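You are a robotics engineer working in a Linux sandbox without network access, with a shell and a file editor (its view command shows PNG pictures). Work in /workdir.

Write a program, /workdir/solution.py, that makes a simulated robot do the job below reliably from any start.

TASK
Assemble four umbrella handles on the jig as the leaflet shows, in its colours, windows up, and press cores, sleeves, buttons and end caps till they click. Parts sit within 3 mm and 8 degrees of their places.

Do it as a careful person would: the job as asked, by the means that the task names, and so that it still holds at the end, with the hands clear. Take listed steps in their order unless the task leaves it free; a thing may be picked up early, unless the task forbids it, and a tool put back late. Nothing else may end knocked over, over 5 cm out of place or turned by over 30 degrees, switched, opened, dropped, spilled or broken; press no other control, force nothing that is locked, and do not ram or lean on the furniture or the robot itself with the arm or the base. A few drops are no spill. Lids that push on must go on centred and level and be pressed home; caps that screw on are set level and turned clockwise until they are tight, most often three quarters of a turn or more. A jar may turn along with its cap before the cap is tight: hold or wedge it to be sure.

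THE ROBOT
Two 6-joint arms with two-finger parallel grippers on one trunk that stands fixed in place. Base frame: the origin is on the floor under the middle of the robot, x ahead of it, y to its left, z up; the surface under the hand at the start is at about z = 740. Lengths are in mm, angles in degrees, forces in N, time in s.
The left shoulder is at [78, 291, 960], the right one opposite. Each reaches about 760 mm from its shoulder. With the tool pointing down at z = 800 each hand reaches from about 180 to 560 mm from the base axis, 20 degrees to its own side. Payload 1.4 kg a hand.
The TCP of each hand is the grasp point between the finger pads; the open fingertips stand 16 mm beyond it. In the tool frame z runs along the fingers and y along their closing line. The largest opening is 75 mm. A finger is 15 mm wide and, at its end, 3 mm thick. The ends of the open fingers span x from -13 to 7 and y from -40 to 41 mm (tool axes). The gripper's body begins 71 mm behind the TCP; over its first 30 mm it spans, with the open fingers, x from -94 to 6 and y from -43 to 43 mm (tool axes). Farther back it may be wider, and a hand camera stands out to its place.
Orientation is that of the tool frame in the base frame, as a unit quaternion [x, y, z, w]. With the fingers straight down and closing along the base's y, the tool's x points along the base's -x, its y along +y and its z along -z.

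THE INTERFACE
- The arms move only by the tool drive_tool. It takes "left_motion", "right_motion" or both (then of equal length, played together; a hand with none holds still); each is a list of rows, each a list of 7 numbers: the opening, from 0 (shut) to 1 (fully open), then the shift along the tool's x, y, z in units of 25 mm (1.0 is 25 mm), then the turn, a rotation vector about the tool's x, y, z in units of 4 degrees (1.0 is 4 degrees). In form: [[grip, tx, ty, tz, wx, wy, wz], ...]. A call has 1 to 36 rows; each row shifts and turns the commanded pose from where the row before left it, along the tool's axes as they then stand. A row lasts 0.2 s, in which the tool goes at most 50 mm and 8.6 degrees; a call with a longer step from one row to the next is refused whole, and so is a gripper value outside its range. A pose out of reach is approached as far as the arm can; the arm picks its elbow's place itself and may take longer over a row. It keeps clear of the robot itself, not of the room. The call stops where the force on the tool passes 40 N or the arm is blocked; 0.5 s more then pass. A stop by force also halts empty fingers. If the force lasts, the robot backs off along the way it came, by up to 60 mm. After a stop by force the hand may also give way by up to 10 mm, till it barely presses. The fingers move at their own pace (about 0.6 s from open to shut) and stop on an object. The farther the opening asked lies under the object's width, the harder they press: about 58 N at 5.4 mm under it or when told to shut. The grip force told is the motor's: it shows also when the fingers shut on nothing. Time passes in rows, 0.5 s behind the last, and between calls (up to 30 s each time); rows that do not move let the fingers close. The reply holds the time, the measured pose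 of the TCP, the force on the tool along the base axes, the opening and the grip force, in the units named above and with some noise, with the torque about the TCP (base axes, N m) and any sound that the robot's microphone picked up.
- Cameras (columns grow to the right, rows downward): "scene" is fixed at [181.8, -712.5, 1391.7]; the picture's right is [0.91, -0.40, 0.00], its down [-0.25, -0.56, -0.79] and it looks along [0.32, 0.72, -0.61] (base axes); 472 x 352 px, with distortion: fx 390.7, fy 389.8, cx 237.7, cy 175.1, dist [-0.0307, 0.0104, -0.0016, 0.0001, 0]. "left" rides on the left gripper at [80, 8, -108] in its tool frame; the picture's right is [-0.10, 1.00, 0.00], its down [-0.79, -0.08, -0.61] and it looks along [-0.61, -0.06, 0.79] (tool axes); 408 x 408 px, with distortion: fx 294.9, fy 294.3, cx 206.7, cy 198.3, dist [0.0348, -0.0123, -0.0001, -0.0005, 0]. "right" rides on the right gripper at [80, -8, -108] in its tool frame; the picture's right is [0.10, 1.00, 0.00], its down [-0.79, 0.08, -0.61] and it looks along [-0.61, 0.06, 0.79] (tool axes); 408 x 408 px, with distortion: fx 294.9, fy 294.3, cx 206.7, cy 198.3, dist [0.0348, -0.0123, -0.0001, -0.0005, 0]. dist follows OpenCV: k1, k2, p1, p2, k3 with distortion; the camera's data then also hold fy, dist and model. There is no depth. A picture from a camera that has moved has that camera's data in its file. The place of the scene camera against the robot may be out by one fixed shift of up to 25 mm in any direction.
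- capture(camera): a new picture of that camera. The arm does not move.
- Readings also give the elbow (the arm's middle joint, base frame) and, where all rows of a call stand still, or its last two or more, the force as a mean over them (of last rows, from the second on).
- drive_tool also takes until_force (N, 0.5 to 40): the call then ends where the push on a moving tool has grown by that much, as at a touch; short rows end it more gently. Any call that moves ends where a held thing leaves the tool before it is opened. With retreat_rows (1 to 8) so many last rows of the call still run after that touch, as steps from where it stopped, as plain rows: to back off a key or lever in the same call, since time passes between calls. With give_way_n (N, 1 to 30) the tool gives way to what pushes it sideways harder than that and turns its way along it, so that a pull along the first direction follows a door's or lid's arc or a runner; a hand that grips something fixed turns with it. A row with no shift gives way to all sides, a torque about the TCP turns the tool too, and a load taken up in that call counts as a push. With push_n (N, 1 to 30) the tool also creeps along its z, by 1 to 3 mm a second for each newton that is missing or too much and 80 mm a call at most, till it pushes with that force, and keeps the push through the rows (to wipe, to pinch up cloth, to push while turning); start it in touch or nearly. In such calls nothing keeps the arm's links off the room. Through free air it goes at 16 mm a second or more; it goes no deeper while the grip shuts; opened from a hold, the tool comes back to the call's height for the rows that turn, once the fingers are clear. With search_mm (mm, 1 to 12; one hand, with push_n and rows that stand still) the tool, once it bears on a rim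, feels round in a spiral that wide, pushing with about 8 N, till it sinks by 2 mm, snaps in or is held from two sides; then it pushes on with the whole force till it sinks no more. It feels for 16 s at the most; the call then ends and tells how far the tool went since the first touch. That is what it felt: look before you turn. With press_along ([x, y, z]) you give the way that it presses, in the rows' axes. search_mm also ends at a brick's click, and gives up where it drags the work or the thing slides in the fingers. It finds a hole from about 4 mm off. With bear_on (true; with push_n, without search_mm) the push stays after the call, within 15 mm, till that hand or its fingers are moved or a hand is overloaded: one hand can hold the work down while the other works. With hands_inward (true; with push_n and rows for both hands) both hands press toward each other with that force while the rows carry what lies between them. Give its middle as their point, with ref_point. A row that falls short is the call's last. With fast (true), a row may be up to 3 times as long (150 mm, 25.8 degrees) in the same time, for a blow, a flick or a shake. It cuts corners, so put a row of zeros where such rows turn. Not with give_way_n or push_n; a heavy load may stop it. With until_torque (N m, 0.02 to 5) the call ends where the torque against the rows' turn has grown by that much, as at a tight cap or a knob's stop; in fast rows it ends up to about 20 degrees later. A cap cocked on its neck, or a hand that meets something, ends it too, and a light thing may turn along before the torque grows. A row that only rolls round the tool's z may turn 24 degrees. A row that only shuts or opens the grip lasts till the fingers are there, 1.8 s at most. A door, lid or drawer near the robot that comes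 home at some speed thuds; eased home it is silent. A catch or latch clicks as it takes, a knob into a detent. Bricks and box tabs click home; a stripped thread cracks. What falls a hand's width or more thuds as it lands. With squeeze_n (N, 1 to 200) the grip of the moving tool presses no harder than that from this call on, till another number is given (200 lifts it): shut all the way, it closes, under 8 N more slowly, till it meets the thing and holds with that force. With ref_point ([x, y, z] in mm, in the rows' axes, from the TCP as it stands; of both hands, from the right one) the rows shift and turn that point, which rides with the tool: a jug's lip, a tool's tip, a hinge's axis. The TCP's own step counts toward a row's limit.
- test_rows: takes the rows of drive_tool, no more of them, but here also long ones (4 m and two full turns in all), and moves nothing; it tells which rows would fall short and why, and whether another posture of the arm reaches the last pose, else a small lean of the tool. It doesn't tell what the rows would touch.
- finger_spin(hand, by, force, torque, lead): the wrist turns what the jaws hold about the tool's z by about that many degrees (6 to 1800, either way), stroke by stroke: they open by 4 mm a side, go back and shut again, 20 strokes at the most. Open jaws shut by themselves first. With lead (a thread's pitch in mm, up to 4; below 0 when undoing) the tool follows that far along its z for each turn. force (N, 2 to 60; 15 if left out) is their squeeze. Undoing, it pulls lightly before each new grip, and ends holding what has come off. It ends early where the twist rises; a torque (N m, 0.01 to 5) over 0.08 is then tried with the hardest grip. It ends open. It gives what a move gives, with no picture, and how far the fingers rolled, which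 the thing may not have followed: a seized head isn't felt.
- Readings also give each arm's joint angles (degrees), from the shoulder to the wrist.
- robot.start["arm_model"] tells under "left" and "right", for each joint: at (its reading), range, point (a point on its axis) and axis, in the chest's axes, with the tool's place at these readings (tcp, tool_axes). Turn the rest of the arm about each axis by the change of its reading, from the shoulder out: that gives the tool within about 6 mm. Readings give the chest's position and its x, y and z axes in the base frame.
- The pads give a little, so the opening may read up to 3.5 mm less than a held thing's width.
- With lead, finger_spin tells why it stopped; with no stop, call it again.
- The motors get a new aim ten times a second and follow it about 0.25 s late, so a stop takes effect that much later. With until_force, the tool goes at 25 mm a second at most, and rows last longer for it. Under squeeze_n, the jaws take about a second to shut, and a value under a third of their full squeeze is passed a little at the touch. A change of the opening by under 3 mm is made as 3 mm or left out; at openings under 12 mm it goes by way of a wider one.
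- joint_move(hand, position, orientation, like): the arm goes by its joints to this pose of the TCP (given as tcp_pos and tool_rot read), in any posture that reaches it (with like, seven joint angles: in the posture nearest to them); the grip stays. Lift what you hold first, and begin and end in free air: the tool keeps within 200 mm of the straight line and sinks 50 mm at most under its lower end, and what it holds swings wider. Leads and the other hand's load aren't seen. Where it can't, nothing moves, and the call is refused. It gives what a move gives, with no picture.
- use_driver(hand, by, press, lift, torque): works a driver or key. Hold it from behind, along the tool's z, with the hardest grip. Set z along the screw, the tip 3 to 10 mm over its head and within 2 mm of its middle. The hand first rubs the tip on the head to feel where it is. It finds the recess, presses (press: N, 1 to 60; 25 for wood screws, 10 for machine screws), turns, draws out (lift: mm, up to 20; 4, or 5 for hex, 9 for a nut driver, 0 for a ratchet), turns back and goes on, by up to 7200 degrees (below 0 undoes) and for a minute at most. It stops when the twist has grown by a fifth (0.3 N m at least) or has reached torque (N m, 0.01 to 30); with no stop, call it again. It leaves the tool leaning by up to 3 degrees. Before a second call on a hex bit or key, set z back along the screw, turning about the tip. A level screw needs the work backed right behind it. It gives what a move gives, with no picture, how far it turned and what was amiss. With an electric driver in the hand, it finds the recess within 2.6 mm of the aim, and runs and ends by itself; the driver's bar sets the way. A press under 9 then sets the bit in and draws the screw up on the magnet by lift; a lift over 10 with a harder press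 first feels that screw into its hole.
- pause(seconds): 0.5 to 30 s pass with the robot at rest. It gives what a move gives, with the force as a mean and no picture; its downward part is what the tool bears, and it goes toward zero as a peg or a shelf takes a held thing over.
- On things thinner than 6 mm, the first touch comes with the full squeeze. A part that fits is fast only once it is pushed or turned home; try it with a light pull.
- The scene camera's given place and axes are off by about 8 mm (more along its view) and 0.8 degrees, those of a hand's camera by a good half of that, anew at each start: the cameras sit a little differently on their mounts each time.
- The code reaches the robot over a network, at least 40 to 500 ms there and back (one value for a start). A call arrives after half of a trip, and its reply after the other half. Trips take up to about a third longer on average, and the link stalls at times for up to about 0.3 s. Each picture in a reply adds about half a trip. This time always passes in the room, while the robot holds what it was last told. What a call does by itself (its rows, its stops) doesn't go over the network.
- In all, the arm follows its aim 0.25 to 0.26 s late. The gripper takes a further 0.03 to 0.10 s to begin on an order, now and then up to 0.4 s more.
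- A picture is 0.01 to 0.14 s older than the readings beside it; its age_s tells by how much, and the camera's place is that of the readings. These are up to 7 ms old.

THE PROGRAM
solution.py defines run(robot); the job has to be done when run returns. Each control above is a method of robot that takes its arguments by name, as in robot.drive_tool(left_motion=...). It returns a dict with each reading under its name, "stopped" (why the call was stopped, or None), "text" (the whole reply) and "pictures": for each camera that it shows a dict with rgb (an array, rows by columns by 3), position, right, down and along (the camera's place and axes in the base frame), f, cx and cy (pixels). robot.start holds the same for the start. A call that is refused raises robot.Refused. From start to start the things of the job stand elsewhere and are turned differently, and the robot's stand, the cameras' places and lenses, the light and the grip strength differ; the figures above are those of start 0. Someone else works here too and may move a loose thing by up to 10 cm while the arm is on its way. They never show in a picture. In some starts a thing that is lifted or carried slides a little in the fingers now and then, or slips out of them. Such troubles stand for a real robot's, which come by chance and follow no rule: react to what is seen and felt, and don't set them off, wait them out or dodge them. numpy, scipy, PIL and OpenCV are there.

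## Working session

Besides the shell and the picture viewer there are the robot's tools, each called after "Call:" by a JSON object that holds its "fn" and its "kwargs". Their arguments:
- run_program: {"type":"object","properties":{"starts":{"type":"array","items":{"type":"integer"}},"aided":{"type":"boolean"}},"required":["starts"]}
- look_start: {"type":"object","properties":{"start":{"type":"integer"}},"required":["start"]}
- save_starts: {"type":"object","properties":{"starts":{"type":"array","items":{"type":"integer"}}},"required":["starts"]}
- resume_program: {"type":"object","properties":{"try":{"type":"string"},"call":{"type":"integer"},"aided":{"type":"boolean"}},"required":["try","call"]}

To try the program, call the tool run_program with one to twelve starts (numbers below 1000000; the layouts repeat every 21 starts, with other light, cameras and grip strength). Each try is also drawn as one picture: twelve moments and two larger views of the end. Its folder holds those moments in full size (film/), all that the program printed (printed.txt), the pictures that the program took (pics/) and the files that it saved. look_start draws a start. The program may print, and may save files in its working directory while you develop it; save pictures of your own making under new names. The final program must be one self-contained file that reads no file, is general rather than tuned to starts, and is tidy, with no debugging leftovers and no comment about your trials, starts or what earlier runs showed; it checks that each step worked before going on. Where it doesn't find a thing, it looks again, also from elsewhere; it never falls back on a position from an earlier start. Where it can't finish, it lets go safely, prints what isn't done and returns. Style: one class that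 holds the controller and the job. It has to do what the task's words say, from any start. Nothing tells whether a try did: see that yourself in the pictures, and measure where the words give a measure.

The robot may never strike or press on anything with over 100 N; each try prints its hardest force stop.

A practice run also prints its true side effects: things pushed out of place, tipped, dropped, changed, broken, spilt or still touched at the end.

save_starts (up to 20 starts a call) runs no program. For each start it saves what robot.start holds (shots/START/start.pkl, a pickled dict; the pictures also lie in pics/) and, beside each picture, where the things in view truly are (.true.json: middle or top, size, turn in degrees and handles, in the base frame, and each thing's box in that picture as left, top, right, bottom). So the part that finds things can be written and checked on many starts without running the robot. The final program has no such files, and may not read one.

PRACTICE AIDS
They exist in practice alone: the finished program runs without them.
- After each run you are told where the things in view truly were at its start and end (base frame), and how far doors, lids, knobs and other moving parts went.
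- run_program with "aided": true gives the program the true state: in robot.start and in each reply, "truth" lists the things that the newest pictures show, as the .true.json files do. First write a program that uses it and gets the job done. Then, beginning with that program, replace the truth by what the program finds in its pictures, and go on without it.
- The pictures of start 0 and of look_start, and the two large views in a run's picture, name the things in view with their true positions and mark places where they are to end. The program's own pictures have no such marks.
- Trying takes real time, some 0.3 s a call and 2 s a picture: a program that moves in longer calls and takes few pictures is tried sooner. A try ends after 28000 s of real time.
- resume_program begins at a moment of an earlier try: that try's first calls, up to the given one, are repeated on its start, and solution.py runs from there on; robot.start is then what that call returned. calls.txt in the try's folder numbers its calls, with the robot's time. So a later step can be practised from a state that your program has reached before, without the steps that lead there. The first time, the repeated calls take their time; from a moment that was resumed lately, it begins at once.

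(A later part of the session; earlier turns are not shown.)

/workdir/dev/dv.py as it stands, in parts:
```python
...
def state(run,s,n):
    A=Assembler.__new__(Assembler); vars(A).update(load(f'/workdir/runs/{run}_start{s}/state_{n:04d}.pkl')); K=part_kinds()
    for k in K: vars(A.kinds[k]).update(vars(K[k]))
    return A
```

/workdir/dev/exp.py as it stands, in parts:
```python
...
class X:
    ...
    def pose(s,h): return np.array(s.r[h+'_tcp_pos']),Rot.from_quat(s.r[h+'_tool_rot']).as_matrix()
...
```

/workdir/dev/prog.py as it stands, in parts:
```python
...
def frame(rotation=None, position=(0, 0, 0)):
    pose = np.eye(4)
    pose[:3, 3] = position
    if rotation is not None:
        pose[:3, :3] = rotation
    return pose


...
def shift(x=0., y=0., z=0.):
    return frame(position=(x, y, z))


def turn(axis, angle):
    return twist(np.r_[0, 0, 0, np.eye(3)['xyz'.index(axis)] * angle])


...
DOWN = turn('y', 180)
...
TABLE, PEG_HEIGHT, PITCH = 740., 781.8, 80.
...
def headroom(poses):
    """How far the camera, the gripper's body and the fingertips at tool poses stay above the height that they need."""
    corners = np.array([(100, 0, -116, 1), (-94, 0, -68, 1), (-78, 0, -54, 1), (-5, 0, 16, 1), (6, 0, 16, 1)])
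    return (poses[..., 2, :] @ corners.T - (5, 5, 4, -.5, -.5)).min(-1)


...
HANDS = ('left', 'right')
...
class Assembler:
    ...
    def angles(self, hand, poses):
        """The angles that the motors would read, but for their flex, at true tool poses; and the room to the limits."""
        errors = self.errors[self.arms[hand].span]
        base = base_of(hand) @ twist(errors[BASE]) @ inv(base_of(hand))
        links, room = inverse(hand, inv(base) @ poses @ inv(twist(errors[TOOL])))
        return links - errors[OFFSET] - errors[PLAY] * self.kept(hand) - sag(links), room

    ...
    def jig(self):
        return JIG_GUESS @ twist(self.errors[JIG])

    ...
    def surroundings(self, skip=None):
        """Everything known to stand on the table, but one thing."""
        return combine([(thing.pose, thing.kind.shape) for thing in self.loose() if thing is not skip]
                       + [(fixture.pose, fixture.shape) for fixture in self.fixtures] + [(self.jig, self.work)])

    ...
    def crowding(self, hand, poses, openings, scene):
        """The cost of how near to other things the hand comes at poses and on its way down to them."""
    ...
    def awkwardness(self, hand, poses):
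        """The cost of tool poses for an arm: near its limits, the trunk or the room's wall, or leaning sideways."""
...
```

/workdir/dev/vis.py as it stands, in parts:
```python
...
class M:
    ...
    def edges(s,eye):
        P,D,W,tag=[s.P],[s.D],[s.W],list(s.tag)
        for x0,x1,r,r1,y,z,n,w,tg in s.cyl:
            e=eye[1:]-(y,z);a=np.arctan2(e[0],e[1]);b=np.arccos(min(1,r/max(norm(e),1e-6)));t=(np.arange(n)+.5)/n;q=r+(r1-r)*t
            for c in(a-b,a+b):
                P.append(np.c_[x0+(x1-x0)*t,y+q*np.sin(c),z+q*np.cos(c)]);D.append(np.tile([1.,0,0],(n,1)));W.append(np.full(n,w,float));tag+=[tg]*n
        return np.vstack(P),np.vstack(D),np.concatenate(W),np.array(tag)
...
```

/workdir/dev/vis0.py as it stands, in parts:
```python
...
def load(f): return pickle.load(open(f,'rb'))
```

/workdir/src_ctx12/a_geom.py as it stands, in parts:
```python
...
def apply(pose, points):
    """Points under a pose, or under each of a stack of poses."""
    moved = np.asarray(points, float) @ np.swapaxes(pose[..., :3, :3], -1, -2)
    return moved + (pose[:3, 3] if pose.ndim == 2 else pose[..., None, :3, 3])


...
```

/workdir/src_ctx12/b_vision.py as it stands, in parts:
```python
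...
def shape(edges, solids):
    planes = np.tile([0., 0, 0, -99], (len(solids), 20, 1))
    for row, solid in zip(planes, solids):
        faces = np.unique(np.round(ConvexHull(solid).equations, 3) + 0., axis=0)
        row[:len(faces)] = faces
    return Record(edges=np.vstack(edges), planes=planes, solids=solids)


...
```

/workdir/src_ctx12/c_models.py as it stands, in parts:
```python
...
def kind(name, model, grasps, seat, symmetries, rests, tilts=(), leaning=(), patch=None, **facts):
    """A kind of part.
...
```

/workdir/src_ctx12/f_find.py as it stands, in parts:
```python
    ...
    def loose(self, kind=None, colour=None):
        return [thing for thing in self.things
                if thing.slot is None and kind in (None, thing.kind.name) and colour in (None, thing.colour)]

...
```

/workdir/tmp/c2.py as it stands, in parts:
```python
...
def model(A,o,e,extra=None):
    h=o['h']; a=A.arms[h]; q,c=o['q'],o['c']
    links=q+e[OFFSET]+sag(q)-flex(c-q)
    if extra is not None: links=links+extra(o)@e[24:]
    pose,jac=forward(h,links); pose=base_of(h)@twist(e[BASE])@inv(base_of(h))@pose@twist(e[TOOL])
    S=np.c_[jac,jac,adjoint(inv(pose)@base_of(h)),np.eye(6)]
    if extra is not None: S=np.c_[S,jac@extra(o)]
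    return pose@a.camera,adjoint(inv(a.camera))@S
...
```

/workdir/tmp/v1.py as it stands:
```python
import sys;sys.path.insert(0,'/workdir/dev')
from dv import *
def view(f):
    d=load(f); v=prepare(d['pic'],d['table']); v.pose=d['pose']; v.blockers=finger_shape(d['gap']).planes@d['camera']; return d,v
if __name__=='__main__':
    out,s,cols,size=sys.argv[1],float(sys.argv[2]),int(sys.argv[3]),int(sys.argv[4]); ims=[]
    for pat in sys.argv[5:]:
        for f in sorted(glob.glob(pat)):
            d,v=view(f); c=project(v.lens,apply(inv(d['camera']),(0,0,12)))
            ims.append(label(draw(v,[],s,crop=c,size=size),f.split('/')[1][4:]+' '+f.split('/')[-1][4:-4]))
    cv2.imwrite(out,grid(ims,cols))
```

```bash
cd /workdir && cat > tmp/l1.py <<'E'
from v1 import *
seen={}
for r in ('032','028','027'):
  for d in sorted(glob.glob(f'runs/{r}_start*')):
    s=int(d.split('start')[1]); L=s%21
    if L in seen: continue
    n=int(sorted(glob.glob(d+'/state_*.pkl'))[0][-8:-4])
    try: A=state(r,s,n)
    except Exception as e: continue
    o=[]
    for t in A.loose('catch')+A.loose('button'):
        p=t.pose[:3,3]; rr=np.hypot(p[0]-60,abs(p[1])-300); j=apply(inv(A.jig),p)
        if (j[0]>-35 and abs(j[1])<190) or rr>520: o.append('%s(%d %d %d|%d)r%d'%(t.kind.name[:3],*p,j[0],rr))
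    seen[L]=(r,s,n); print(L,r,s,n,np.round(A.jig[:2,3]),' '.join(o))
print(seen)
E
python tmp/l1.py | sort -n
```

```text
0 032 84 82 [523.  70.] cat(614 20 752|91)r621 cat(495 7 761|-27)r524 cat(630 -330 752|108)r571
{4: ('032', 109, 77), 6: ('032', 69, 78), 7: ('032', 70, 81), 8: ('032', 71, 81), 10: ('032', 73, 81), 12: ('032', 75, 78), 17: ('032', 80, 82), 19: ('032', 82, 75), 0: ('032', 84, 82), 3: ('032', 87, 76), 9: ('032', 93, 77), 15: ('032', 99, 76), 1: ('028', 64, 82), 2: ('028', 65, 80), 5: ('028', 68, 82), 11: ('028', 74, 78), 13: ('028', 76, 77), 14: ('028', 77, 83), 16: ('028', 79, 78), 18: ('028', 81, 80)}
1 028 64 82 [523. 120.] cat(586 -142 752|62)r549 but(580 18 743|56)r591
2 028 65 80 [525. 119.] 
3 032 87 76 [474.  20.] cat(486 -164 753|12)r447 but(439 -93 752|-34)r431 but(524 -134 743|50)r493
4 032 109 77 [524.  20.] cat(547 -163 752|24)r506 but(512 -62 751|-11)r510
5 028 68 82 [523.  20.] 
6 032 69 78 [476.  70.] cat(614 -215 753|138)r560
7 032 70 81 [474. 119.] 
8 032 71 81 [524.  21.] cat(582 -7 752|58)r598
9 032 93 77 [474.  70.] cat(598 -188 752|126)r550
10 032 73 81 [522.  69.] cat(550 0 752|28)r575
11 028 74 78 [573.  70.] but(628 -339 743|56)r570
12 032 75 78 [523.  19.] cat(586 -324 752|66)r527 cat(573 -197 752|51)r523 cat(571 -435 752|52)r529
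13 028 76 77 [474.  70.] cat(450 57 760|-22)r459 but(445 139 751|-28)r417
14 028 77 83 [524.  70.] cat(588 -22 752|64)r596
15 032 99 76 [524. 120.] cat(594 -330 753|70)r535 but(511 113 752|-12)r488 but(511 216 751|-12)r458 but(576 -120 743|52)r546
16 028 79 78 [523.  20.] cat(650 -192 752|126)r599 but(582 -70 743|59)r570 but(540 -161 743|17)r500
17 032 80 82 [523.  20.] cat(691 -383 752|170)r636 but(570 -103 743|48)r546
18 028 81 80 [524.  70.] cat(503 9 760|-20)r530 but(576 -370 743|52)r521 but(558 -63 743|34)r552
19 032 82 75 [524. 119.] cat(627 -371 752|105)r572
```

```bash
cd /workdir && cat > tmp/l2.py <<'E'
from v1 import *
import prog
def fine(model, pose, yaws, pitches, sides, bites=(6, 4, 2, 0, -3, -6), asides=(0, -3, 3, -6, 6)):
    ang=list(product(yaws,pitches,sides))
    turns = inv(frame(pose[:3, :3])) @ np.array([turn('z', yaw) @ turn('y', -pitch) @ turn('x', side) @ DOWN for yaw,pitch,side in ang])
    x, y, z = np.moveaxis(apply(inv(turns), np.vstack(model.solids + [model.edges[::3, :3]])), -1, 0)
    for bite, aside in product(bites, asides):
        def between(margin):
            return (z < bite + margin) & (x - aside < 5.5 + margin) & (x - aside > -5.5 - margin - .9 * (bite - z))
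        low, high = (side * np.where(between(3), side * y, -20).max(1) for side in (-1, 1))
        share, span = between(-1.5).mean(1), sum(np.where(between(-1.5), side * y, -20).max(1) for side in (-1, 1))
        for row in np.flatnonzero((share > .2) & (span > .75 * (high - low))):
            cost = 5 + 6 * max(0, .55 - share[row]) + aside ** 2 / 20
            yield turns[row] @ shift(aside - .5, (low[row] + high[row]) / 2, bite - 16), high[row] - low[row], cost, (*ang[row],bite,aside)
for r,s,n in (('032',73,81),('027',52,80)):
    A=state(r,s,n); th=min(A.loose('catch'),key=lambda t:norm(t.pose[:3,3]-(553,0,753))); A.failures=[]
    print(s,'errors',A.errors[:6],A.errors[24:30],A.jig[:3,3])
    for name,rel in (('up',shift(29.4,-70,753-781.8)@turn('z',157)),('lying',shift(30.4,-87,740-781.8)@turn('z',92)@th.kind.rests[1])):
        th.pose=A.jig@rel
        rows=list(fine(th.kind.shape,th.pose,range(-120,121,10),range(-18,55,4),range(-40,41,5),bites=(6,4,2,0,-3,-6,-8),asides=(0,-3,3,-6,6,-9,9)))
        G=np.array([q[0] for q in rows]); W=np.array([q[1] for q in rows]); C=np.array([q[2] for q in rows]); P=th.pose@G; scene=A.surroundings(th)
        for h in HANDS:
            room=A.angles(h,P)[1]; ok=np.flatnonzero((room>-3)&(headroom(P)>TABLE))
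            aw=A.awkwardness(h,P[ok]); cr=np.concatenate([A.crowding(h,P[b],W[b]+8,scene) for b in np.array_split(ok,len(ok)//300+1)])
            f=np.isfinite(cr); print(name,h,len(rows),len(ok),'free',f.sum(),'and reach',(f&np.isfinite(aw)).sum())
            tot=C[ok]+cr+np.where(np.isfinite(aw),aw,12)
            for k in np.argsort(tot)[:5]: print('    ',rows[ok[k]][3],'w%.1f c%.1f aw %.1f cr %.1f room %.1f'%(W[ok[k]],C[ok[k]],aw[k],cr[k],room[ok[k]]),np.round(A.angles(h,P[ok[k]])[0]))
E
time python tmp/l2.py
```

```text
73 errors [-0.37  0.37  0.51  1.36 -3.4  -0.48] [ 0.03  0.4   0.25 -0.95 -0.41 -2.55] [522.49  68.7  781.65]
up left 251051 75306 free 0 and reach 0
     (-120, -18, 15, 6, 0) w19.2 c6.5 aw inf cr inf room -0.6 [ 43.  78.  35.  54. 114. -81.]
     (-120, -18, 20, 6, 0) w20.0 c6.5 aw 1.0 cr inf room 17.0 [ 43.  70.  53.  39. 114. -83.]
     (-120, -18, 40, 6, 0) w26.7 c6.3 aw 3.4 cr inf room 22.3 [ 44.  58.  89.  -7. 116. -90.]
     (-120, -14, 15, 6, 0) w19.0 c6.5 aw 2.5 cr inf room 2.9 [ 42.  75.  38.  52. 109. -81.]
     (-120, -14, 20, 6, 0) w20.8 c6.5 aw 1.0 cr inf room 19.3 [ 42.  68.  55.  37. 110. -83.]
up right 251051 74378 free 1 and reach 1
     (0, 18, 15, -3, -6) w24.1 c8.5 aw 1.6 cr 20.0 room 5.8 [27. 71. 42. 45. 85. 28.]
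     (90, 26, -10, -8, 6) w18.0 c8.9 aw 0.2 cr inf room 21.5 [ 29.  63.  57.  38.  73. -53.]
     (90, 26, -5, -8, 6) w19.2 c8.8 aw 0.7 cr inf room 7.7 [ 28.  70.  43.  50.  70. -56.]
     (90, 30, -15, -8, 6) w17.9 c8.9 aw 0.5 cr inf room 35.5 [ 28.  57.  71.  23.  73. -51.]
     (90, 30, -10, -8, 6) w18.0 c8.9 aw 0.2 cr inf room 26.4 [ 27.  61.  62.  33.  69. -53.]
lying left 154100 22087 free 0 and reach 0
     (-120, -10, 30, 6, 0) w26.6 c6.6 aw 2.2 cr inf room 29.4 [ 43.  62.  72.  15. 108. -83.]
     (-120, -10, 35, 6, 0) w26.1 c6.5 aw 2.9 cr inf room 28.3 [ 43.  60.  80.   4. 109. -84.]
     (-120, -10, 40, 6, 0) w25.3 c6.8 aw inf cr inf room 27.0 [ 43.  58.  87.  -6. 109. -86.]
     (-120, -6, 15, 6, 0) w27.2 c6.6 aw inf cr inf room -0.5 [ 41.  77.  35.  52. 102. -80.]
     (-120, -6, 20, 6, 0) w26.9 c6.5 aw 1.1 cr inf room 17.1 [ 41.  69.  53.  37. 102. -81.]
lying right 154100 24347 free 2 and reach 0
     (0, 18, 10, 2, -9) w25.6 c11.1 aw inf cr 14.0 room 0.5 [27. 74. 36. 49. 89. 28.]
     (0, 18, 10, 4, -9) w25.9 c11.0 aw inf cr 18.0 room -0.2 [27. 75. 36. 49. 89. 28.]
     (0, 18, 10, -3, 9) w25.9 c11.1 aw 0.3 cr inf room 15.0 [28. 67. 51. 42. 90. 29.]
     (0, 22, 10, -3, 9) w26.0 c11.0 aw 0.2 cr inf room 24.7 [28. 63. 60. 33. 92. 29.]
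     (0, 26, 5, -3, 9) w26.1 c11.1 aw 0.1 cr inf room 27.5 [31. 62. 63. 30. 99. 30.]
52 errors [-0.64  0.33  0.29  1.54 -3.43 -0.64] [-0.05  0.36  0.32 -0.89 -0.4  -2.46] [522.7   69.29 781.67]
up left 251084 75659 free 20 and reach 15
     (-10, 18, -20, 4, -9) w25.1 c11.1 aw 2.9 cr 4.5 room 3.0 [27. 73. 39. 43. 79. 17.]
     (0, 14, -20, 4, -6) w26.3 c8.3 aw 3.0 cr 7.2 room 2.7 [27. 73. 38. 45. 81. 27.]
     (0, 14, -20, -3, -6) w25.4 c8.4 aw 2.4 cr 9.0 room 4.5 [27. 72. 40. 44. 81. 27.]
     (0, 14, -25, 0, -6) w26.2 c8.4 aw 1.7 cr 10.7 room 10.6 [26. 70. 46. 38. 76. 26.]
     (-10, 18, -20, 2, -9) w25.0 c11.1 aw 2.7 cr 8.3 room 3.6 [27. 73. 39. 43. 79. 17.]
up right 251084 74149 free 16 and reach 8
     (10, 18, 35, 4, -9) w16.4 c11.1 aw 4.5 cr 1.9 room 3.2 [22. 76. 39. 41. 59. 15.]
     (10, 18, 35, 6, -9) w18.6 c11.0 aw 4.8 cr 1.9 room 2.5 [22. 76. 38. 41. 59. 15.]
     (10, 18, 30, 4, -9) w17.4 c11.1 aw 4.4 cr 2.5 room 1.8 [23. 75. 37. 43. 65. 16.]
     (10, 18, 40, 6, -9) w19.8 c11.0 aw 5.4 cr 1.9 room 2.8 [20. 77. 39. 39. 54. 15.]
     (10, 18, 30, 6, -9) w17.4 c11.0 aw 4.7 cr 2.9 room 1.1 [23. 76. 37. 43. 65. 16.]
lying left 154069 22366 free 0 and reach 0
     (-120, -10, 30, 6, 0) w26.6 c6.6 aw 2.2 cr inf room 29.0 [ 43.  62.  73.  15. 108. -83.]
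     (-120, -10, 35, 6, 0) w26.1 c6.5 aw 2.9 cr inf room 27.8 [ 43.  59.  80.   4. 108. -85.]
     (-120, -10, 40, 6, 0) w25.3 c6.8 aw inf cr inf room 26.5 [ 43.  58.  87.  -6. 109. -86.]
     (-120, -6, 15, 6, 0) w27.2 c6.6 aw inf cr inf room -0.1 [ 41.  76.  36.  52. 102. -81.]
     (-120, -6, 20, 6, 0) w26.9 c6.5 aw 1.1 cr inf room 17.3 [ 41.  68.  53.  37. 102. -81.]
lying right 154069 24357 free 4 and reach 1
     (0, 18, 15, 4, -9) w25.5 c11.0 aw 1.2 cr 16.5 room 7.7 [26. 72. 43. 43. 84. 27.]
     (0, 18, 10, 2, -9) w25.6 c11.1 aw inf cr 14.5 room -0.0 [27. 75. 36. 49. 89. 28.]
     (0, 14, 20, 2, -9) w26.2 c11.1 aw inf cr 17.8 room 0.2 [24. 75. 36. 48. 77. 26.]
     (0, 18, 10, 4, -9) w25.9 c11.0 aw inf cr 18.0 room -0.8 [27. 75. 35. 50. 89. 28.]
     (20, 34, -25, -3, 9) w26.4 c10.9 aw 1.1 cr inf room 22.7 [ 39.  67.  58.  31. 125.  22.]
real	1m34.080s
user	1m32.917s
sys	0m0.522s
```

```bash
cd /workdir && cat > tmp/l3.py <<'E'
from v1 import *
for r,s,n in (('032',73,81),('027',52,80),('032',73,611),('032',73,714),('032',84,82),('028',63,82),('032',71,81),('028',77,83),('028',64,82)):
    n=min((int(f[-8:-4]) for f in glob.glob(f'runs/{r}_start{s}/state_*')),key=lambda m:abs(m-n))
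    A=state(r,s,n)
    for f in A.fixtures:
        P=np.vstack(f.shape.solids)
        if P[:,2].max()>900 and P[:,1].mean()<500: print(s,n,np.round(A.jig[:2,3]),np.round(P[P[:,2]<800,:2]).astype(int).tolist())
j=json.load(open('shots/10/pics/000_scene.true.json'))
for c in ('scene','left','right'):
  for L in (10,0,8):
    for t in json.load(open(f'shots/{L}/pics/000_{c}.true.json'))['things']:
        if 'leaf' in t['name'] or 'jig' in t['name']: print(L,t)
E
python tmp/l3.py; python - <<'E'
import cv2,numpy as np
a=cv2.imread('/workdir/runs/032_start73/film/11_3059s.png');b=cv2.imread('/workdir/shots/10/pics/000_scene.png');print(a.shape)
cv2.imwrite('/workdir/tmp/o.png',cv2.resize(b[60:300,180:472],None,fx=4,fy=4,interpolation=cv2.INTER_CUBIC))
E
```

```text
73 81 [522.  69.] [[596, -227], [722, -227], [722, 196], [596, 196]]
52 80 [523.  69.] [[593, 183], [657, -232], [776, -214], [711, 201]]
73 611 [523.  69.] [[595, 169], [653, -233], [775, -215], [717, 186]]
73 611 [523.  69.] [[619, 188], [622, 166], [725, 181], [722, 203]]
73 714 [523.  69.] [[596, -230], [722, -230], [722, 172], [596, 172]]
73 714 [523.  69.] [[613, 186], [616, 163], [725, 179], [722, 202]]
84 82 [523.  70.] [[650, -80], [722, -80], [722, 343], [650, 343]]
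63 82 [523.  70.] [[650, -80], [722, -80], [722, 343], [650, 343]]
71 81 [524.  21.] [[641, -110], [722, -110], [722, 316], [641, 316]]
77 83 [524.  70.] [[626, -155], [722, -155], [722, 274], [626, 274]]
64 82 [523. 120.] [[623, -74], [722, -74], [722, 346], [623, 346]]
(400, 640, 3)
```

```bash
cd /workdir && cat src/b_vision.py
```

```text
# ---------------------------------------------------------------------------------- shapes
# A shape holds sample points of its edges (place, direction, radius, weight; a radius makes the
# point an outline of a round face) and the convex solids that it hides things with.


def line(start, end, step=2.5, weight=1., radius=0.):
    start, end = np.array(start, float), np.array(end, float)
    length = norm(end - start)
    count = max(1, int(length / step + .5))
    trim = min(.7, length / 4)
    along = trim + (np.arange(count)[:, None] + .5) / count * (length - 2 * trim)
    rest = np.tile(np.r_[(end - start) / length, radius, weight], (count, 1))
    return np.c_[start + along * (end - start) / length, rest]


def path(corners, **options):
    return np.vstack([line(a, b, **options) for a, b in zip(corners, corners[1:])])


def rectangle(x0, x1, y0, y1, z, **options):
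    return path([(x0, y0, z), (x1, y0, z), (x1, y1, z), (x0, y1, z), (x0, y0, z)], **options)


def arc(x, radius, y=0., z=0., start=0., end=360., count=36, weight=1.):
    """Points of a circle round a line along x; angles count from z toward y."""
    angle = np.radians(start + (np.arange(count) + .5) / count * (end - start))
    sin, cos, one = np.sin(angle), np.cos(angle), np.ones(count)
    return np.c_[x * one, y + radius * sin, z + radius * cos, 0 * one, cos, -sin, 0 * one, weight * one]


def flanks(start, end, radius, **options):
    return np.vstack([line(start, end, radius=side * radius, **options) for side in (-1, 1)])


def block(x0, x1, y0, y1, z0, z1):
    return np.array(list(product((x0, x1), (y0, y1), (z0, z1))), float)


def block_edges(x0, x1, y0, y1, z0, z1, **options):
    posts = [line((x, y, z0), (x, y, z1), **options) for x in (x0, x1) for y in (y0, y1)]
    return np.vstack(posts + [rectangle(x0, x1, y0, y1, z, **options) for z in (z0, z1)])


def drum(x0, x1, radius, y=0.):
    return np.vstack([arc(x, radius, y, start=11.25, end=371.25, count=16)[:, :3] for x in (x0, x1)])


def shape(edges, solids):
    planes = np.tile([0., 0, 0, -99], (len(solids), 20, 1))
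    for row, solid in zip(planes, solids):
        faces = np.unique(np.round(ConvexHull(solid).equations, 3) + 0., axis=0)
        row[:len(faces)] = faces
    return Record(edges=np.vstack(edges), planes=planes, solids=solids)


def marked(edges, mark, solids):
    """A round shape with a mark that shows how it is rolled."""
    return Record(**vars(shape(edges + mark, solids)), mark=shape(mark, solids))


def plain(solids):
    return shape([np.zeros((0, 8))], solids)


def combine(placed):
    """One shape from (pose, shape) pairs."""
    edges = [np.c_[apply(pose, s.edges[:, :3]), s.edges[:, 3:6] @ pose[:3, :3].T, s.edges[:, 6:]]
             for pose, s in placed]
    solids = [apply(pose, solid) for pose, s in placed for solid in s.solids]
    return Record(edges=np.vstack(edges), planes=np.vstack([s.planes @ inv(pose) for pose, s in placed]), solids=solids,
                  bounds=np.array([(solid.min(0), solid.max(0)) for solid in solids]))


def distance(points, scene):
    """How far points are from the table and from a scene's solids."""
    flat = points.reshape(-1, 3).astype(np.float32)
    gaps = flat[:, 2] - TABLE
    close = (scene.bounds[:, 0] < flat.max(0) + 15).all(1) & (scene.bounds[:, 1] > flat.min(0) - 15).all(1)
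    for planes, (low, high) in zip(scene.planes[close].astype(np.float32), scene.bounds[close]):
        near = ((flat > low - 15) & (flat < high + 15)).all(1)
        gaps[near] = np.minimum(gaps[near], (flat[near] @ planes[:, :3].T + planes[:, 3]).max(1))
    return gaps.reshape(points.shape[:-1])


# ---------------------------------------------------------------------------------- pictures


def project(lens, points):
    depth = np.maximum(points[..., 2], 1.)
    x, y = points[..., 0] / depth, points[..., 1] / depth
    k1, k2, p1, p2 = lens['dist'][:4]
    r2 = np.minimum(x * x + y * y, 2.)
    gain = 1 + r2 * (k1 + r2 * k2)
    return np.stack([lens['cx'] + lens['f'] * (x * gain + 2 * p1 * x * y + p2 * (r2 + 2 * x * x)),
                     lens['cy'] + lens['fy'] * (y * gain + 2 * p2 * x * y + p1 * (r2 + 2 * y * y))], -1)


def rays(lens, pixels):
    matrix = np.array([[lens['f'], 0, lens['cx']], [0, lens['fy'], lens['cy']], [0, 0, 1]])
    flat = cv2.undistortPoints(np.array(pixels, float).reshape(-1, 1, 2), matrix, np.array(lens['dist'], float))
    return np.c_[flat[:, 0], np.ones(len(flat))]


def sample(image, pixels, method=cv2.INTER_LINEAR):
    return cv2.remap(image, pixels.astype(np.float32), None, method, borderMode=cv2.BORDER_REPLICATE)


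def prepare(picture, table):
    """A picture in which the table is mid grey; `table` is its tone as the camera gives it.

    A tone holds the logarithms of green, of red over green and of green over blue.
    """
    rgb = picture['rgb'].astype(np.float32)
    rgb *= 170 / max(np.percentile(rgb[::4, ::4, 1], 85), 30)
    logs = np.log(cv2.GaussianBlur(rgb, (0, 0), .7) + 10)
    tone = cv2.transform(logs, np.float32([[0, 1, 0], [1, -1, 0], [0, 1, -1]])) - np.float32(table)
    rgb *= np.exp(np.float32([-1.07 * table[1], 0, 1.07 * table[2]]))
    return Record(lens=picture, rgb=np.uint16(rgb + .5), tone=tone, blockers=np.zeros((0, 20, 4)))


def sharpen(view, light=1., colour=1.):
    """The view ready for edge work, with these weights on brightness and on colour."""
    mix = np.float32([[.3, .5, .2], [1.1, -1.1, 0], [.5, .5, -1]]) * np.float32([[light], [colour], [colour]])
    image = cv2.GaussianBlur(cv2.transform(np.float32(view.rgb), mix), (0, 0), .6)
    dx, dy = (cv2.Sobel(image, -1, *order, scale=.125) for order in ((1, 0), (0, 1)))
    xx, xy, yy = (cv2.transform(a, np.ones((1, 3), np.float32)) for a in (dx * dx, dx * dy, dy * dy))
    size = np.sqrt(xx + yy)
    gain = 1 / ((size + 1e-3) * (size + 4))
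    fine = cv2.resize(image, None, fx=2, fy=2, interpolation=cv2.INTER_CUBIC)
    return Record(**{**vars(view), 'fine': fine, 'slant': cv2.merge([(xx - yy) * gain, 2 * xy * gain])})


def hidden(points, planes, margin):
    """Which points the solids hide from the camera; both are in the camera's frame."""
    slope = (points @ planes[..., :3].reshape(-1, 3).T).reshape(len(points), *planes.shape[:2]).astype(np.float32)
    cross = (margin - planes[..., 3]).astype(np.float32) / np.where(np.abs(slope) < 1e-6, np.float32(1e-6), slope)
    enter = np.where(slope < -1e-6, cross, 0).max(2)
    leave = np.where(slope >= -1e-6, cross, 1).min(2)
    return (np.maximum(enter, 0) < np.minimum(leave, 1)).any(1)


def visible(view, pose, model, blockers=None):
    """The model's edge points that the camera can see, with their numbers."""
    edges = model.edges.copy()
    sight = edges[:, :3] - inv(pose)[:3, 3]
    sight -= edges[:, 3:6] * (sight * edges[:, 3:6]).sum(1, keepdims=True)
    lean = np.clip(edges[:, 6:7] / norm(sight, axis=1, keepdims=True), -1, 1)
    edges[:, :3] += edges[:, 6:7] * (np.sqrt(1 - lean ** 2) * unit(np.cross(edges[:, 3:6], sight)) - lean * unit(sight))
    points = apply(pose, edges[:, :3])
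    pixels = project(view.lens, points)
    seen = (points[:, 2] > 20) & (pixels > 3).all(1) & (pixels < np.array(view.rgb.shape[1::-1]) - 4).all(1)
    for planes, margin in ((view.blockers, 1.2), (blockers, .6), (model.planes @ inv(pose), -.25)):
        if planes is not None and len(planes) and seen.any():
            seen[seen] = ~hidden(points[seen], planes, margin)
    return edges[seen], np.flatnonzero(seen)


def outline(view, pose, edges):
    """The pixels of edge points, their normals, and how far a twist of the pose moves them."""
    points = apply(pose, edges[:, :3])
    pixels = project(view.lens, points)
    tangent = unit(project(view.lens, points + .2 * edges[:, 3:6] @ pose[:3, :3].T) - pixels)
    normal = np.c_[-tangent[:, 1], tangent[:, 0]]
    depth = points[:, 2:]
    pull = np.c_[normal, -(normal * points[:, :2]).sum(1, keepdims=True) / depth] @ pose[:3, :3]
    pull *= view.lens['f'] / depth
    return pixels, normal, np.c_[pull, np.radians(np.cross(edges[:, :3], pull))]


def match(view, pixels, normal, width):
    """The offset of the likeliest picture edge along each normal, and how distinct it is."""
    steps = np.arange(-2.5 * width - 1.5, 2.5 * width + 1.6, .5)
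    places = 2 * (pixels[:, None] + steps[:, None] * normal[:, None]) + .5
    tangent = normal[:, None, ::-1] * [1, -1]
    profile = sum(sample(view.fine, places + side * tangent) for side in (-2.4, 0, 2.4)) / 3
    strength = norm(profile[:, 2:] - profile[:, :-2], axis=2)
    before, middle, after = strength[:, :-2], strength[:, 1:-1], strength[:, 2:]
    score = (middle >= before) * (middle > after) * (middle > 1.8) * np.sqrt(middle)
    score = score * np.exp(-.5 * (steps[2:-2] / width) ** 2)
    best = np.arange(len(pixels)), score.argmax(1)
    a, b, c = before[best], middle[best], after[best]
    offset = steps[2:-2][best[1]] + .25 * (a - c) / np.minimum(a - 2 * b + c, -1e-6)
    found = score[best] > 0
    return np.where(found, offset, 0), found * b * b / (b * b + 20)


def best_slide(view, pixels, normal, weight, reach):
    """The shift in the picture, up to `reach` pixels, that lays the points best on its edges."""
    steps = np.linspace(-reach, reach, 2 * int(reach / 1.3) + 3)
    slides = np.stack(np.meshgrid(steps, steps), -1).reshape(-1, 2)
    keep = slice(None, None, 1 + len(pixels) // 150)
    slant = sample(view.slant, pixels[keep, None] + slides)
    nx, ny = normal[keep, :1], normal[keep, 1:]
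    score = weight[keep] @ np.maximum(slant[..., 0] * (nx * nx - ny * ny) + slant[..., 1] * 2 * nx * ny, 0)
    return slides[np.argmax(score * np.exp(-.15 * (slides ** 2).sum(1) / reach ** 2))]


def fit(view, model, guess, covariance, blockers=None, reach=0., widths=(3, 2, 1.4, 1, 1), start=None):
    """Fits a model's edges to a picture.  Poses are in the camera's frame.

    Gives the pose, the information that the picture adds on it, the share of the edges that
    agree with the picture, and their number.
    """
    prior, pose = inv(covariance), guess if start is None else start
    for index, width in enumerate(widths):
        if index in (0, 2, len(widths) - 1):
            edges = visible(view, pose, model, blockers)[0]
        if len(edges) < 8:
            return Record(pose=guess, information=np.zeros((6, 6)), quality=0., support=0.)
        pixels, normal, jacobian = outline(view, pose, edges)
        slide = best_slide(view, pixels, normal, edges[:, 7], reach) if reach and not index else np.zeros(2)
        offset, distinct = match(view, pixels + slide, normal, width)
        error, residual, pull = offset + normal @ slide, offset, untwist(inv(pose) @ guess)
        for _ in range(3):
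            weight = edges[:, 7] * distinct / (1 + (2 * residual / width) ** 2) / (.7 * width) ** 2
            information = jacobian.T @ (jacobian * weight[:, None])
            step = np.linalg.solve(information + prior, jacobian.T @ (weight * error) + prior @ pull)
            residual = error - jacobian @ step
        pose = pose @ twist(step)
    slant = sample(view.slant, (pixels + (error - residual)[:, None] * normal)[None])[0]
    aligned = (slant[:, 0] * (normal[:, 0] ** 2 - normal[:, 1] ** 2) + 2 * slant[:, 1] * normal.prod(1)) / (norm(slant, axis=1) + .1)
    support = float(edges[:, 7] @ (distinct * np.clip(aligned / .7, 0, 1) * np.exp(-.5 * (residual / .7) ** 2)))
    return Record(pose=pose, information=information, quality=support / edges[:, 7].sum(), support=support)


def pin(view, guess, covariance, points, pixels):
    """The likeliest pose near the guess that puts these points of a model on these pixels."""
    pose, prior = guess, inv(covariance)
    for _ in range(3):
        now = project(view.lens, apply(pose, points))
        jacobian = np.stack([(project(view.lens, apply(pose @ twist(step), points)) - now).ravel() / .01
                             for step in .01 * np.eye(6)], 1)
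        pull = jacobian.T @ (pixels - now).ravel() + prior @ untwist(inv(pose) @ guess)
        pose = pose @ twist(np.linalg.solve(jacobian.T @ jacobian + prior, pull))
    return pose


def cover(view, solids, grow=0):
    """The mask of the pixels that convex solids cover; their corners are in the camera's frame."""
    mask = np.zeros(view.rgb.shape[:2], np.uint8)
    for solid in solids:
        if solid[:, 2].min() > 5:
            cv2.fillConvexPoly(mask, cv2.convexHull(np.round(8 * project(view.lens, solid)).astype(np.int32)), 1, shift=3)
    return cv2.dilate(mask, np.ones((2 * grow + 1,) * 2, np.uint8)) > 0


def on_level(view, pixels, height):
    """Where the rays of these pixels meet a level plane; rays that don't are carried far off."""
    directions = rays(view.lens, pixels) @ view.pose[:3, :3].T
    return view.pose[:3, 3] + directions * (height - view.pose[2, 3]) / np.minimum(directions[:, 2:], -.02)


def in_sight(view, places):
    """The pixels of places, and which of them are in the picture and clear of the hand."""
    points = apply(inv(view.pose), places)
    pixels = project(view.lens, points)
    inside = (norm(points[..., :2], axis=-1) < 1.1 * points[..., 2]) & ((pixels > 1) & (pixels < len(view.rgb) - 2)).all(-1)
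    columns, rows = np.moveaxis(np.clip(pixels + .5, 0, len(view.rgb) - 1).astype(int), -1, 0)
    return pixels, inside & view.free[rows, columns]


def painted(tone, colour):
    """Which pixels show a colour; their tone is taken against the table's."""
    light, red, yellow = np.moveaxis(tone, -1, 0)
    return {'red': lambda: (red > .55) & (yellow < .3) & (light < -.45),
            'yellow': lambda: (yellow > .55) & (red < .3) & (light > -.9),
            'blue': lambda: (yellow < -.42) & (red < -.12),
            'pink': lambda: (red > .16) & (red < .6) & (yellow < -.13) & (light > -.9),
            'teal': lambda: (red < -.36) & (yellow > -.42),
            'black': lambda: (light < -.62) & (np.abs(red + .05) < .13) & (yellow < -.02) & (yellow > -.38),
            'white': lambda: (light > -.9) & (np.abs(red + .05) < .09) & (yellow < -.06) & (yellow > -.38),
            'beige': lambda: (yellow > .09) & (yellow < .55) & (red > .02) & (red < .03 + .55 * yellow) & (light > -.9),
            'wood': lambda: (red > .085) & (red < .35) & (yellow > .02) & (yellow < .5),
            'table': lambda: (light > -.6) & (np.abs(red) < .06) & (yellow > -.06) & (yellow < .1)}[colour]()


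def patches(view, colour):
    """Masks of a colour off the hand.  The pale colours are hard to tell, so there are several, each made another way."""
    tone, masks = view.tone, [painted(view.tone, colour)]
    light, red, yellow = np.moveaxis(tone, -1, 0)
    if colour in ('white', 'beige'):
        coarse = cv2.medianBlur(np.clip(128 + tone[::4, ::4] * (90, 300, 300), 0, 255).astype(np.uint8), 17)
        ground = (cv2.resize(coarse, view.free.shape) - 128.) / (90, 300, 300)
        darker, warmer = ground[..., 0] - light, yellow - ground[..., 2]
    if colour == 'beige':
        ridge = morph(red + yellow, cv2.MORPH_TOPHAT, 35)
        masks = [(ridge > .1) & (red + yellow > .05) & (red > .02) & (red < .06 + .55 * yellow) & (yellow < .6) & (light > -1.8),
                 painted(tone - np.clip(ground[..., 2:], 0, .075) * (0, .5, 1), colour)]
    if colour == 'white':
        grey = (ground[..., 2] < -.09) & (darker + 4 * warmer > .26) & (yellow < -.04) & (light > -1)
        masks = [morph(masks[0] & ((warmer < -.07) | (np.abs(darker) > .1)), cv2.MORPH_CLOSE, 3), morph(grey, cv2.MORPH_OPEN, 7)]
    return [mask & view.free for mask in masks]


def morph(image, operation, size):
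    """A morphological operation with a square on a mask or a grey picture."""
    return cv2.morphologyEx(np.float32(image), operation, np.ones((size, size))).astype(image.dtype)


def coloured(view, pose, solids, colour):
    """The share of what can be seen of solids that shows a colour; their pose is in the camera's frame."""
    mask = cover(view, [apply(pose, solid) for solid in solids]) & view.free
    return (painted(view.tone[mask], colour).sum() + .5) / (mask.sum() + 1)


def blobs(view, mask, height, smallest, largest):
    """The patches of a mask whose area across the view, in mm2, is within bounds if they lie at this height.

    A patch is vague by the share of its rim that looks just like it.
    """
    labels, stats, centres = cv2.connectedComponentsWithStats(mask.astype(np.uint8), connectivity=4)[1:]
    places = on_level(view, centres, height)
    offsets = apply(inv(view.pose), places)
    areas = stats[:, 4] * offsets[:, 2] ** 3 / norm(offsets, axis=1) / view.lens['f'] ** 2
    found = []
    for index in np.flatnonzero((areas > smallest) & (areas < largest) & (stats[:, 4] > 15) & (norm(offsets, axis=1) < 520)):
        size = int(2.2 * stats[index, 2:4].max()) + 10
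        corner = (centres[index] - size / 2).astype(int)
        window = np.stack(np.meshgrid(*(corner[:, None] + np.arange(size))), -1).astype(np.float32)
        own, free, rgb = (cv2.remap(image.astype(np.float32), window, None, cv2.INTER_NEAREST)
                          for image in (labels == index, view.free, view.rgb))
        wider = cv2.dilate(own, np.ones((3, 3)))
        inner, outer = (norm(rgb - cv2.blur(rgb * part[..., None], (7, 7)) / (cv2.blur(part, (7, 7))[..., None] + 1e-6), axis=2)
                        for part in (own, 1 - wider))
        cut, rim = (wider > free).any(), cv2.dilate(own, np.ones((5, 5))) > wider
        found.append(Record(view=view, pixel=centres[index], place=places[index], range=offsets[index, 2] + 150 * cut, cut=cut,
                            corner=corner, own=(own + wider * (inner < outer)) > 0, free=free > 0,
                            vague=np.mean(inner[rim] < 11), light=np.median(view.tone[labels == index, 0])))
    return found


def overlap(blob, pose, solids, rounds=0):
    """How well solids cover a patch after so many shifts toward it, and their pose then (in the camera's frame)."""
    lens, ends = blob.view.lens, np.cumsum([len(solid) for solid in solids])[:-1]
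    corners, slide = project(lens, apply(pose, np.vstack(solids))) - blob.corner, np.zeros(2)
    for left in range(rounds, -1, -1):
        mask = np.zeros(blob.own.shape, np.uint8)
        for solid in np.split(np.round(8 * (corners + slide)).astype(np.int32), ends):
            cv2.fillConvexPoly(mask, cv2.convexHull(solid), 1, shift=3)
        mask &= blob.free
        moments = cv2.moments(mask, True)
        if left and moments['m00']:
            slide += blob.pixel - blob.corner - np.array([moments['m10'], moments['m01']]) / moments['m00']
    return (mask & blob.own).sum() / (mask | blob.own).sum(), shift(*slide * pose[2, 3] / lens['f']) @ pose


def upright_doubt(pose, shifts, turns):
    """The covariance of a pose's twist, from standard deviations along the base's axes."""
    back = adjoint(frame(pose[:3, :3].T))
    return back @ spread(shifts, turns) @ back.T


def measure(view, kind, pose, doubt, **options):
    """Fits a part to a view, which tells its distance only roughly; `place` and `doubt` are what is then known of it."""
    guess = inv(view.pose) @ pose
    sight = np.r_[inv(guess)[:3, 3], 0, 0, 0]
    depth = np.outer(sight, sight) * .16 / kind.area[1]
    result = fit(view, kind.shape, guess, doubt + depth, **options)
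    result.place = pose @ twist(doubt @ inv(doubt + depth) @ untwist(inv(guess) @ result.pose))
    result.doubt = inv(inv(doubt) + inv(inv(result.information / 4 + 1e-6 * np.eye(6)) + depth))
    return result


def mark_scores(view, model, pose, rolls):
    """How clearly a round part's mark shows at each of some rolls; the pose is in the camera's frame."""
    fits = [fit(view, model.mark, pose @ turn('x', roll), spread(.4, [1.5, .3, .3]), widths=(1.6, 1, 1)) for roll in rolls]
    return np.array([result.support * (1 - .25 / max(result.quality, .01)) for result in fits])


def find_roll(model, pose, views, unseen):
    """The pose of a round part rolled to where its mark is seen, or else by the angle `unseen`."""
    rolls, scores = np.arange(-90, 91, 5), 0
    for view in map(sharpen, views):
        body = fit(view, model, inv(view.pose) @ pose, upright_doubt(pose, (6, 6, 3), (.1, 2, 4)), reach=12).pose
        scores += mark_scores(view, model, body, rolls) + 3 * (np.abs(rolls) < 8)
    return pose @ turn('x', rolls[np.argmax(scores)] if scores.max() > 10 * len(views) else unseen)


def identify(kind, sightings, floor, rests):
    """The pose of a part that best explains its patches in some views, and how well it does."""
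    def usual(pose):
        return .03 * pose[2, 2] + .05 * kind.round * (pose[0, 0] > 0)

    guesses, views = [], [sharpen(blob.view, *kind.contrast) for blob in sightings]
    for rest, yaw in product(rests, range(-180, 180, 15)):
        place = on_level(views[0], sightings[0].pixel, floor + apply(rest, kind.middle)[2])[0]
        pose = shift(*place[:2], floor) @ turn('z', yaw) @ rest
        laid = [overlap(blob, inv(blob.view.pose) @ pose, kind.patch, 2) for blob in sightings]
        score = np.mean([share for share, _ in laid]) + usual(pose)
        guesses.append((score, pose, [start for _, start in laid]))
    results = []
    for _, pose, starts in sorted(guesses, key=lambda guess: -guess[0])[:6]:
        doubt, scores, places = upright_doubt(pose, (6, 6, 1.5), (2, 2, 10)), [], []
        for blob, view, start in zip(sightings[::-1], views[::-1], starts[::-1]):
            sight = view.pose[:3, :3] @ start[:3, 3]
            place = view.pose[:3, 3] + sight * (pose[2, 3] - view.pose[2, 3]) / sight[2]
            result = measure(view, kind, frame(pose[:3, :3], place), doubt, widths=(2.5, 2, 1.4, 1, 1))
            scores.append(.7 * overlap(blob, result.pose, kind.patch)[0] + .4 * result.quality)
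            places.append(result.place[:3, 3])
            pose = frame(result.place[:3, :3], pose[:3, 3])
        place = np.average(places, 0, [blob.range ** -4. for blob in sightings[::-1]])
        results.append((np.mean(scores) + usual(pose), frame(pose[:3, :3], place)))
    return max(results, key=lambda result: result[0])
```

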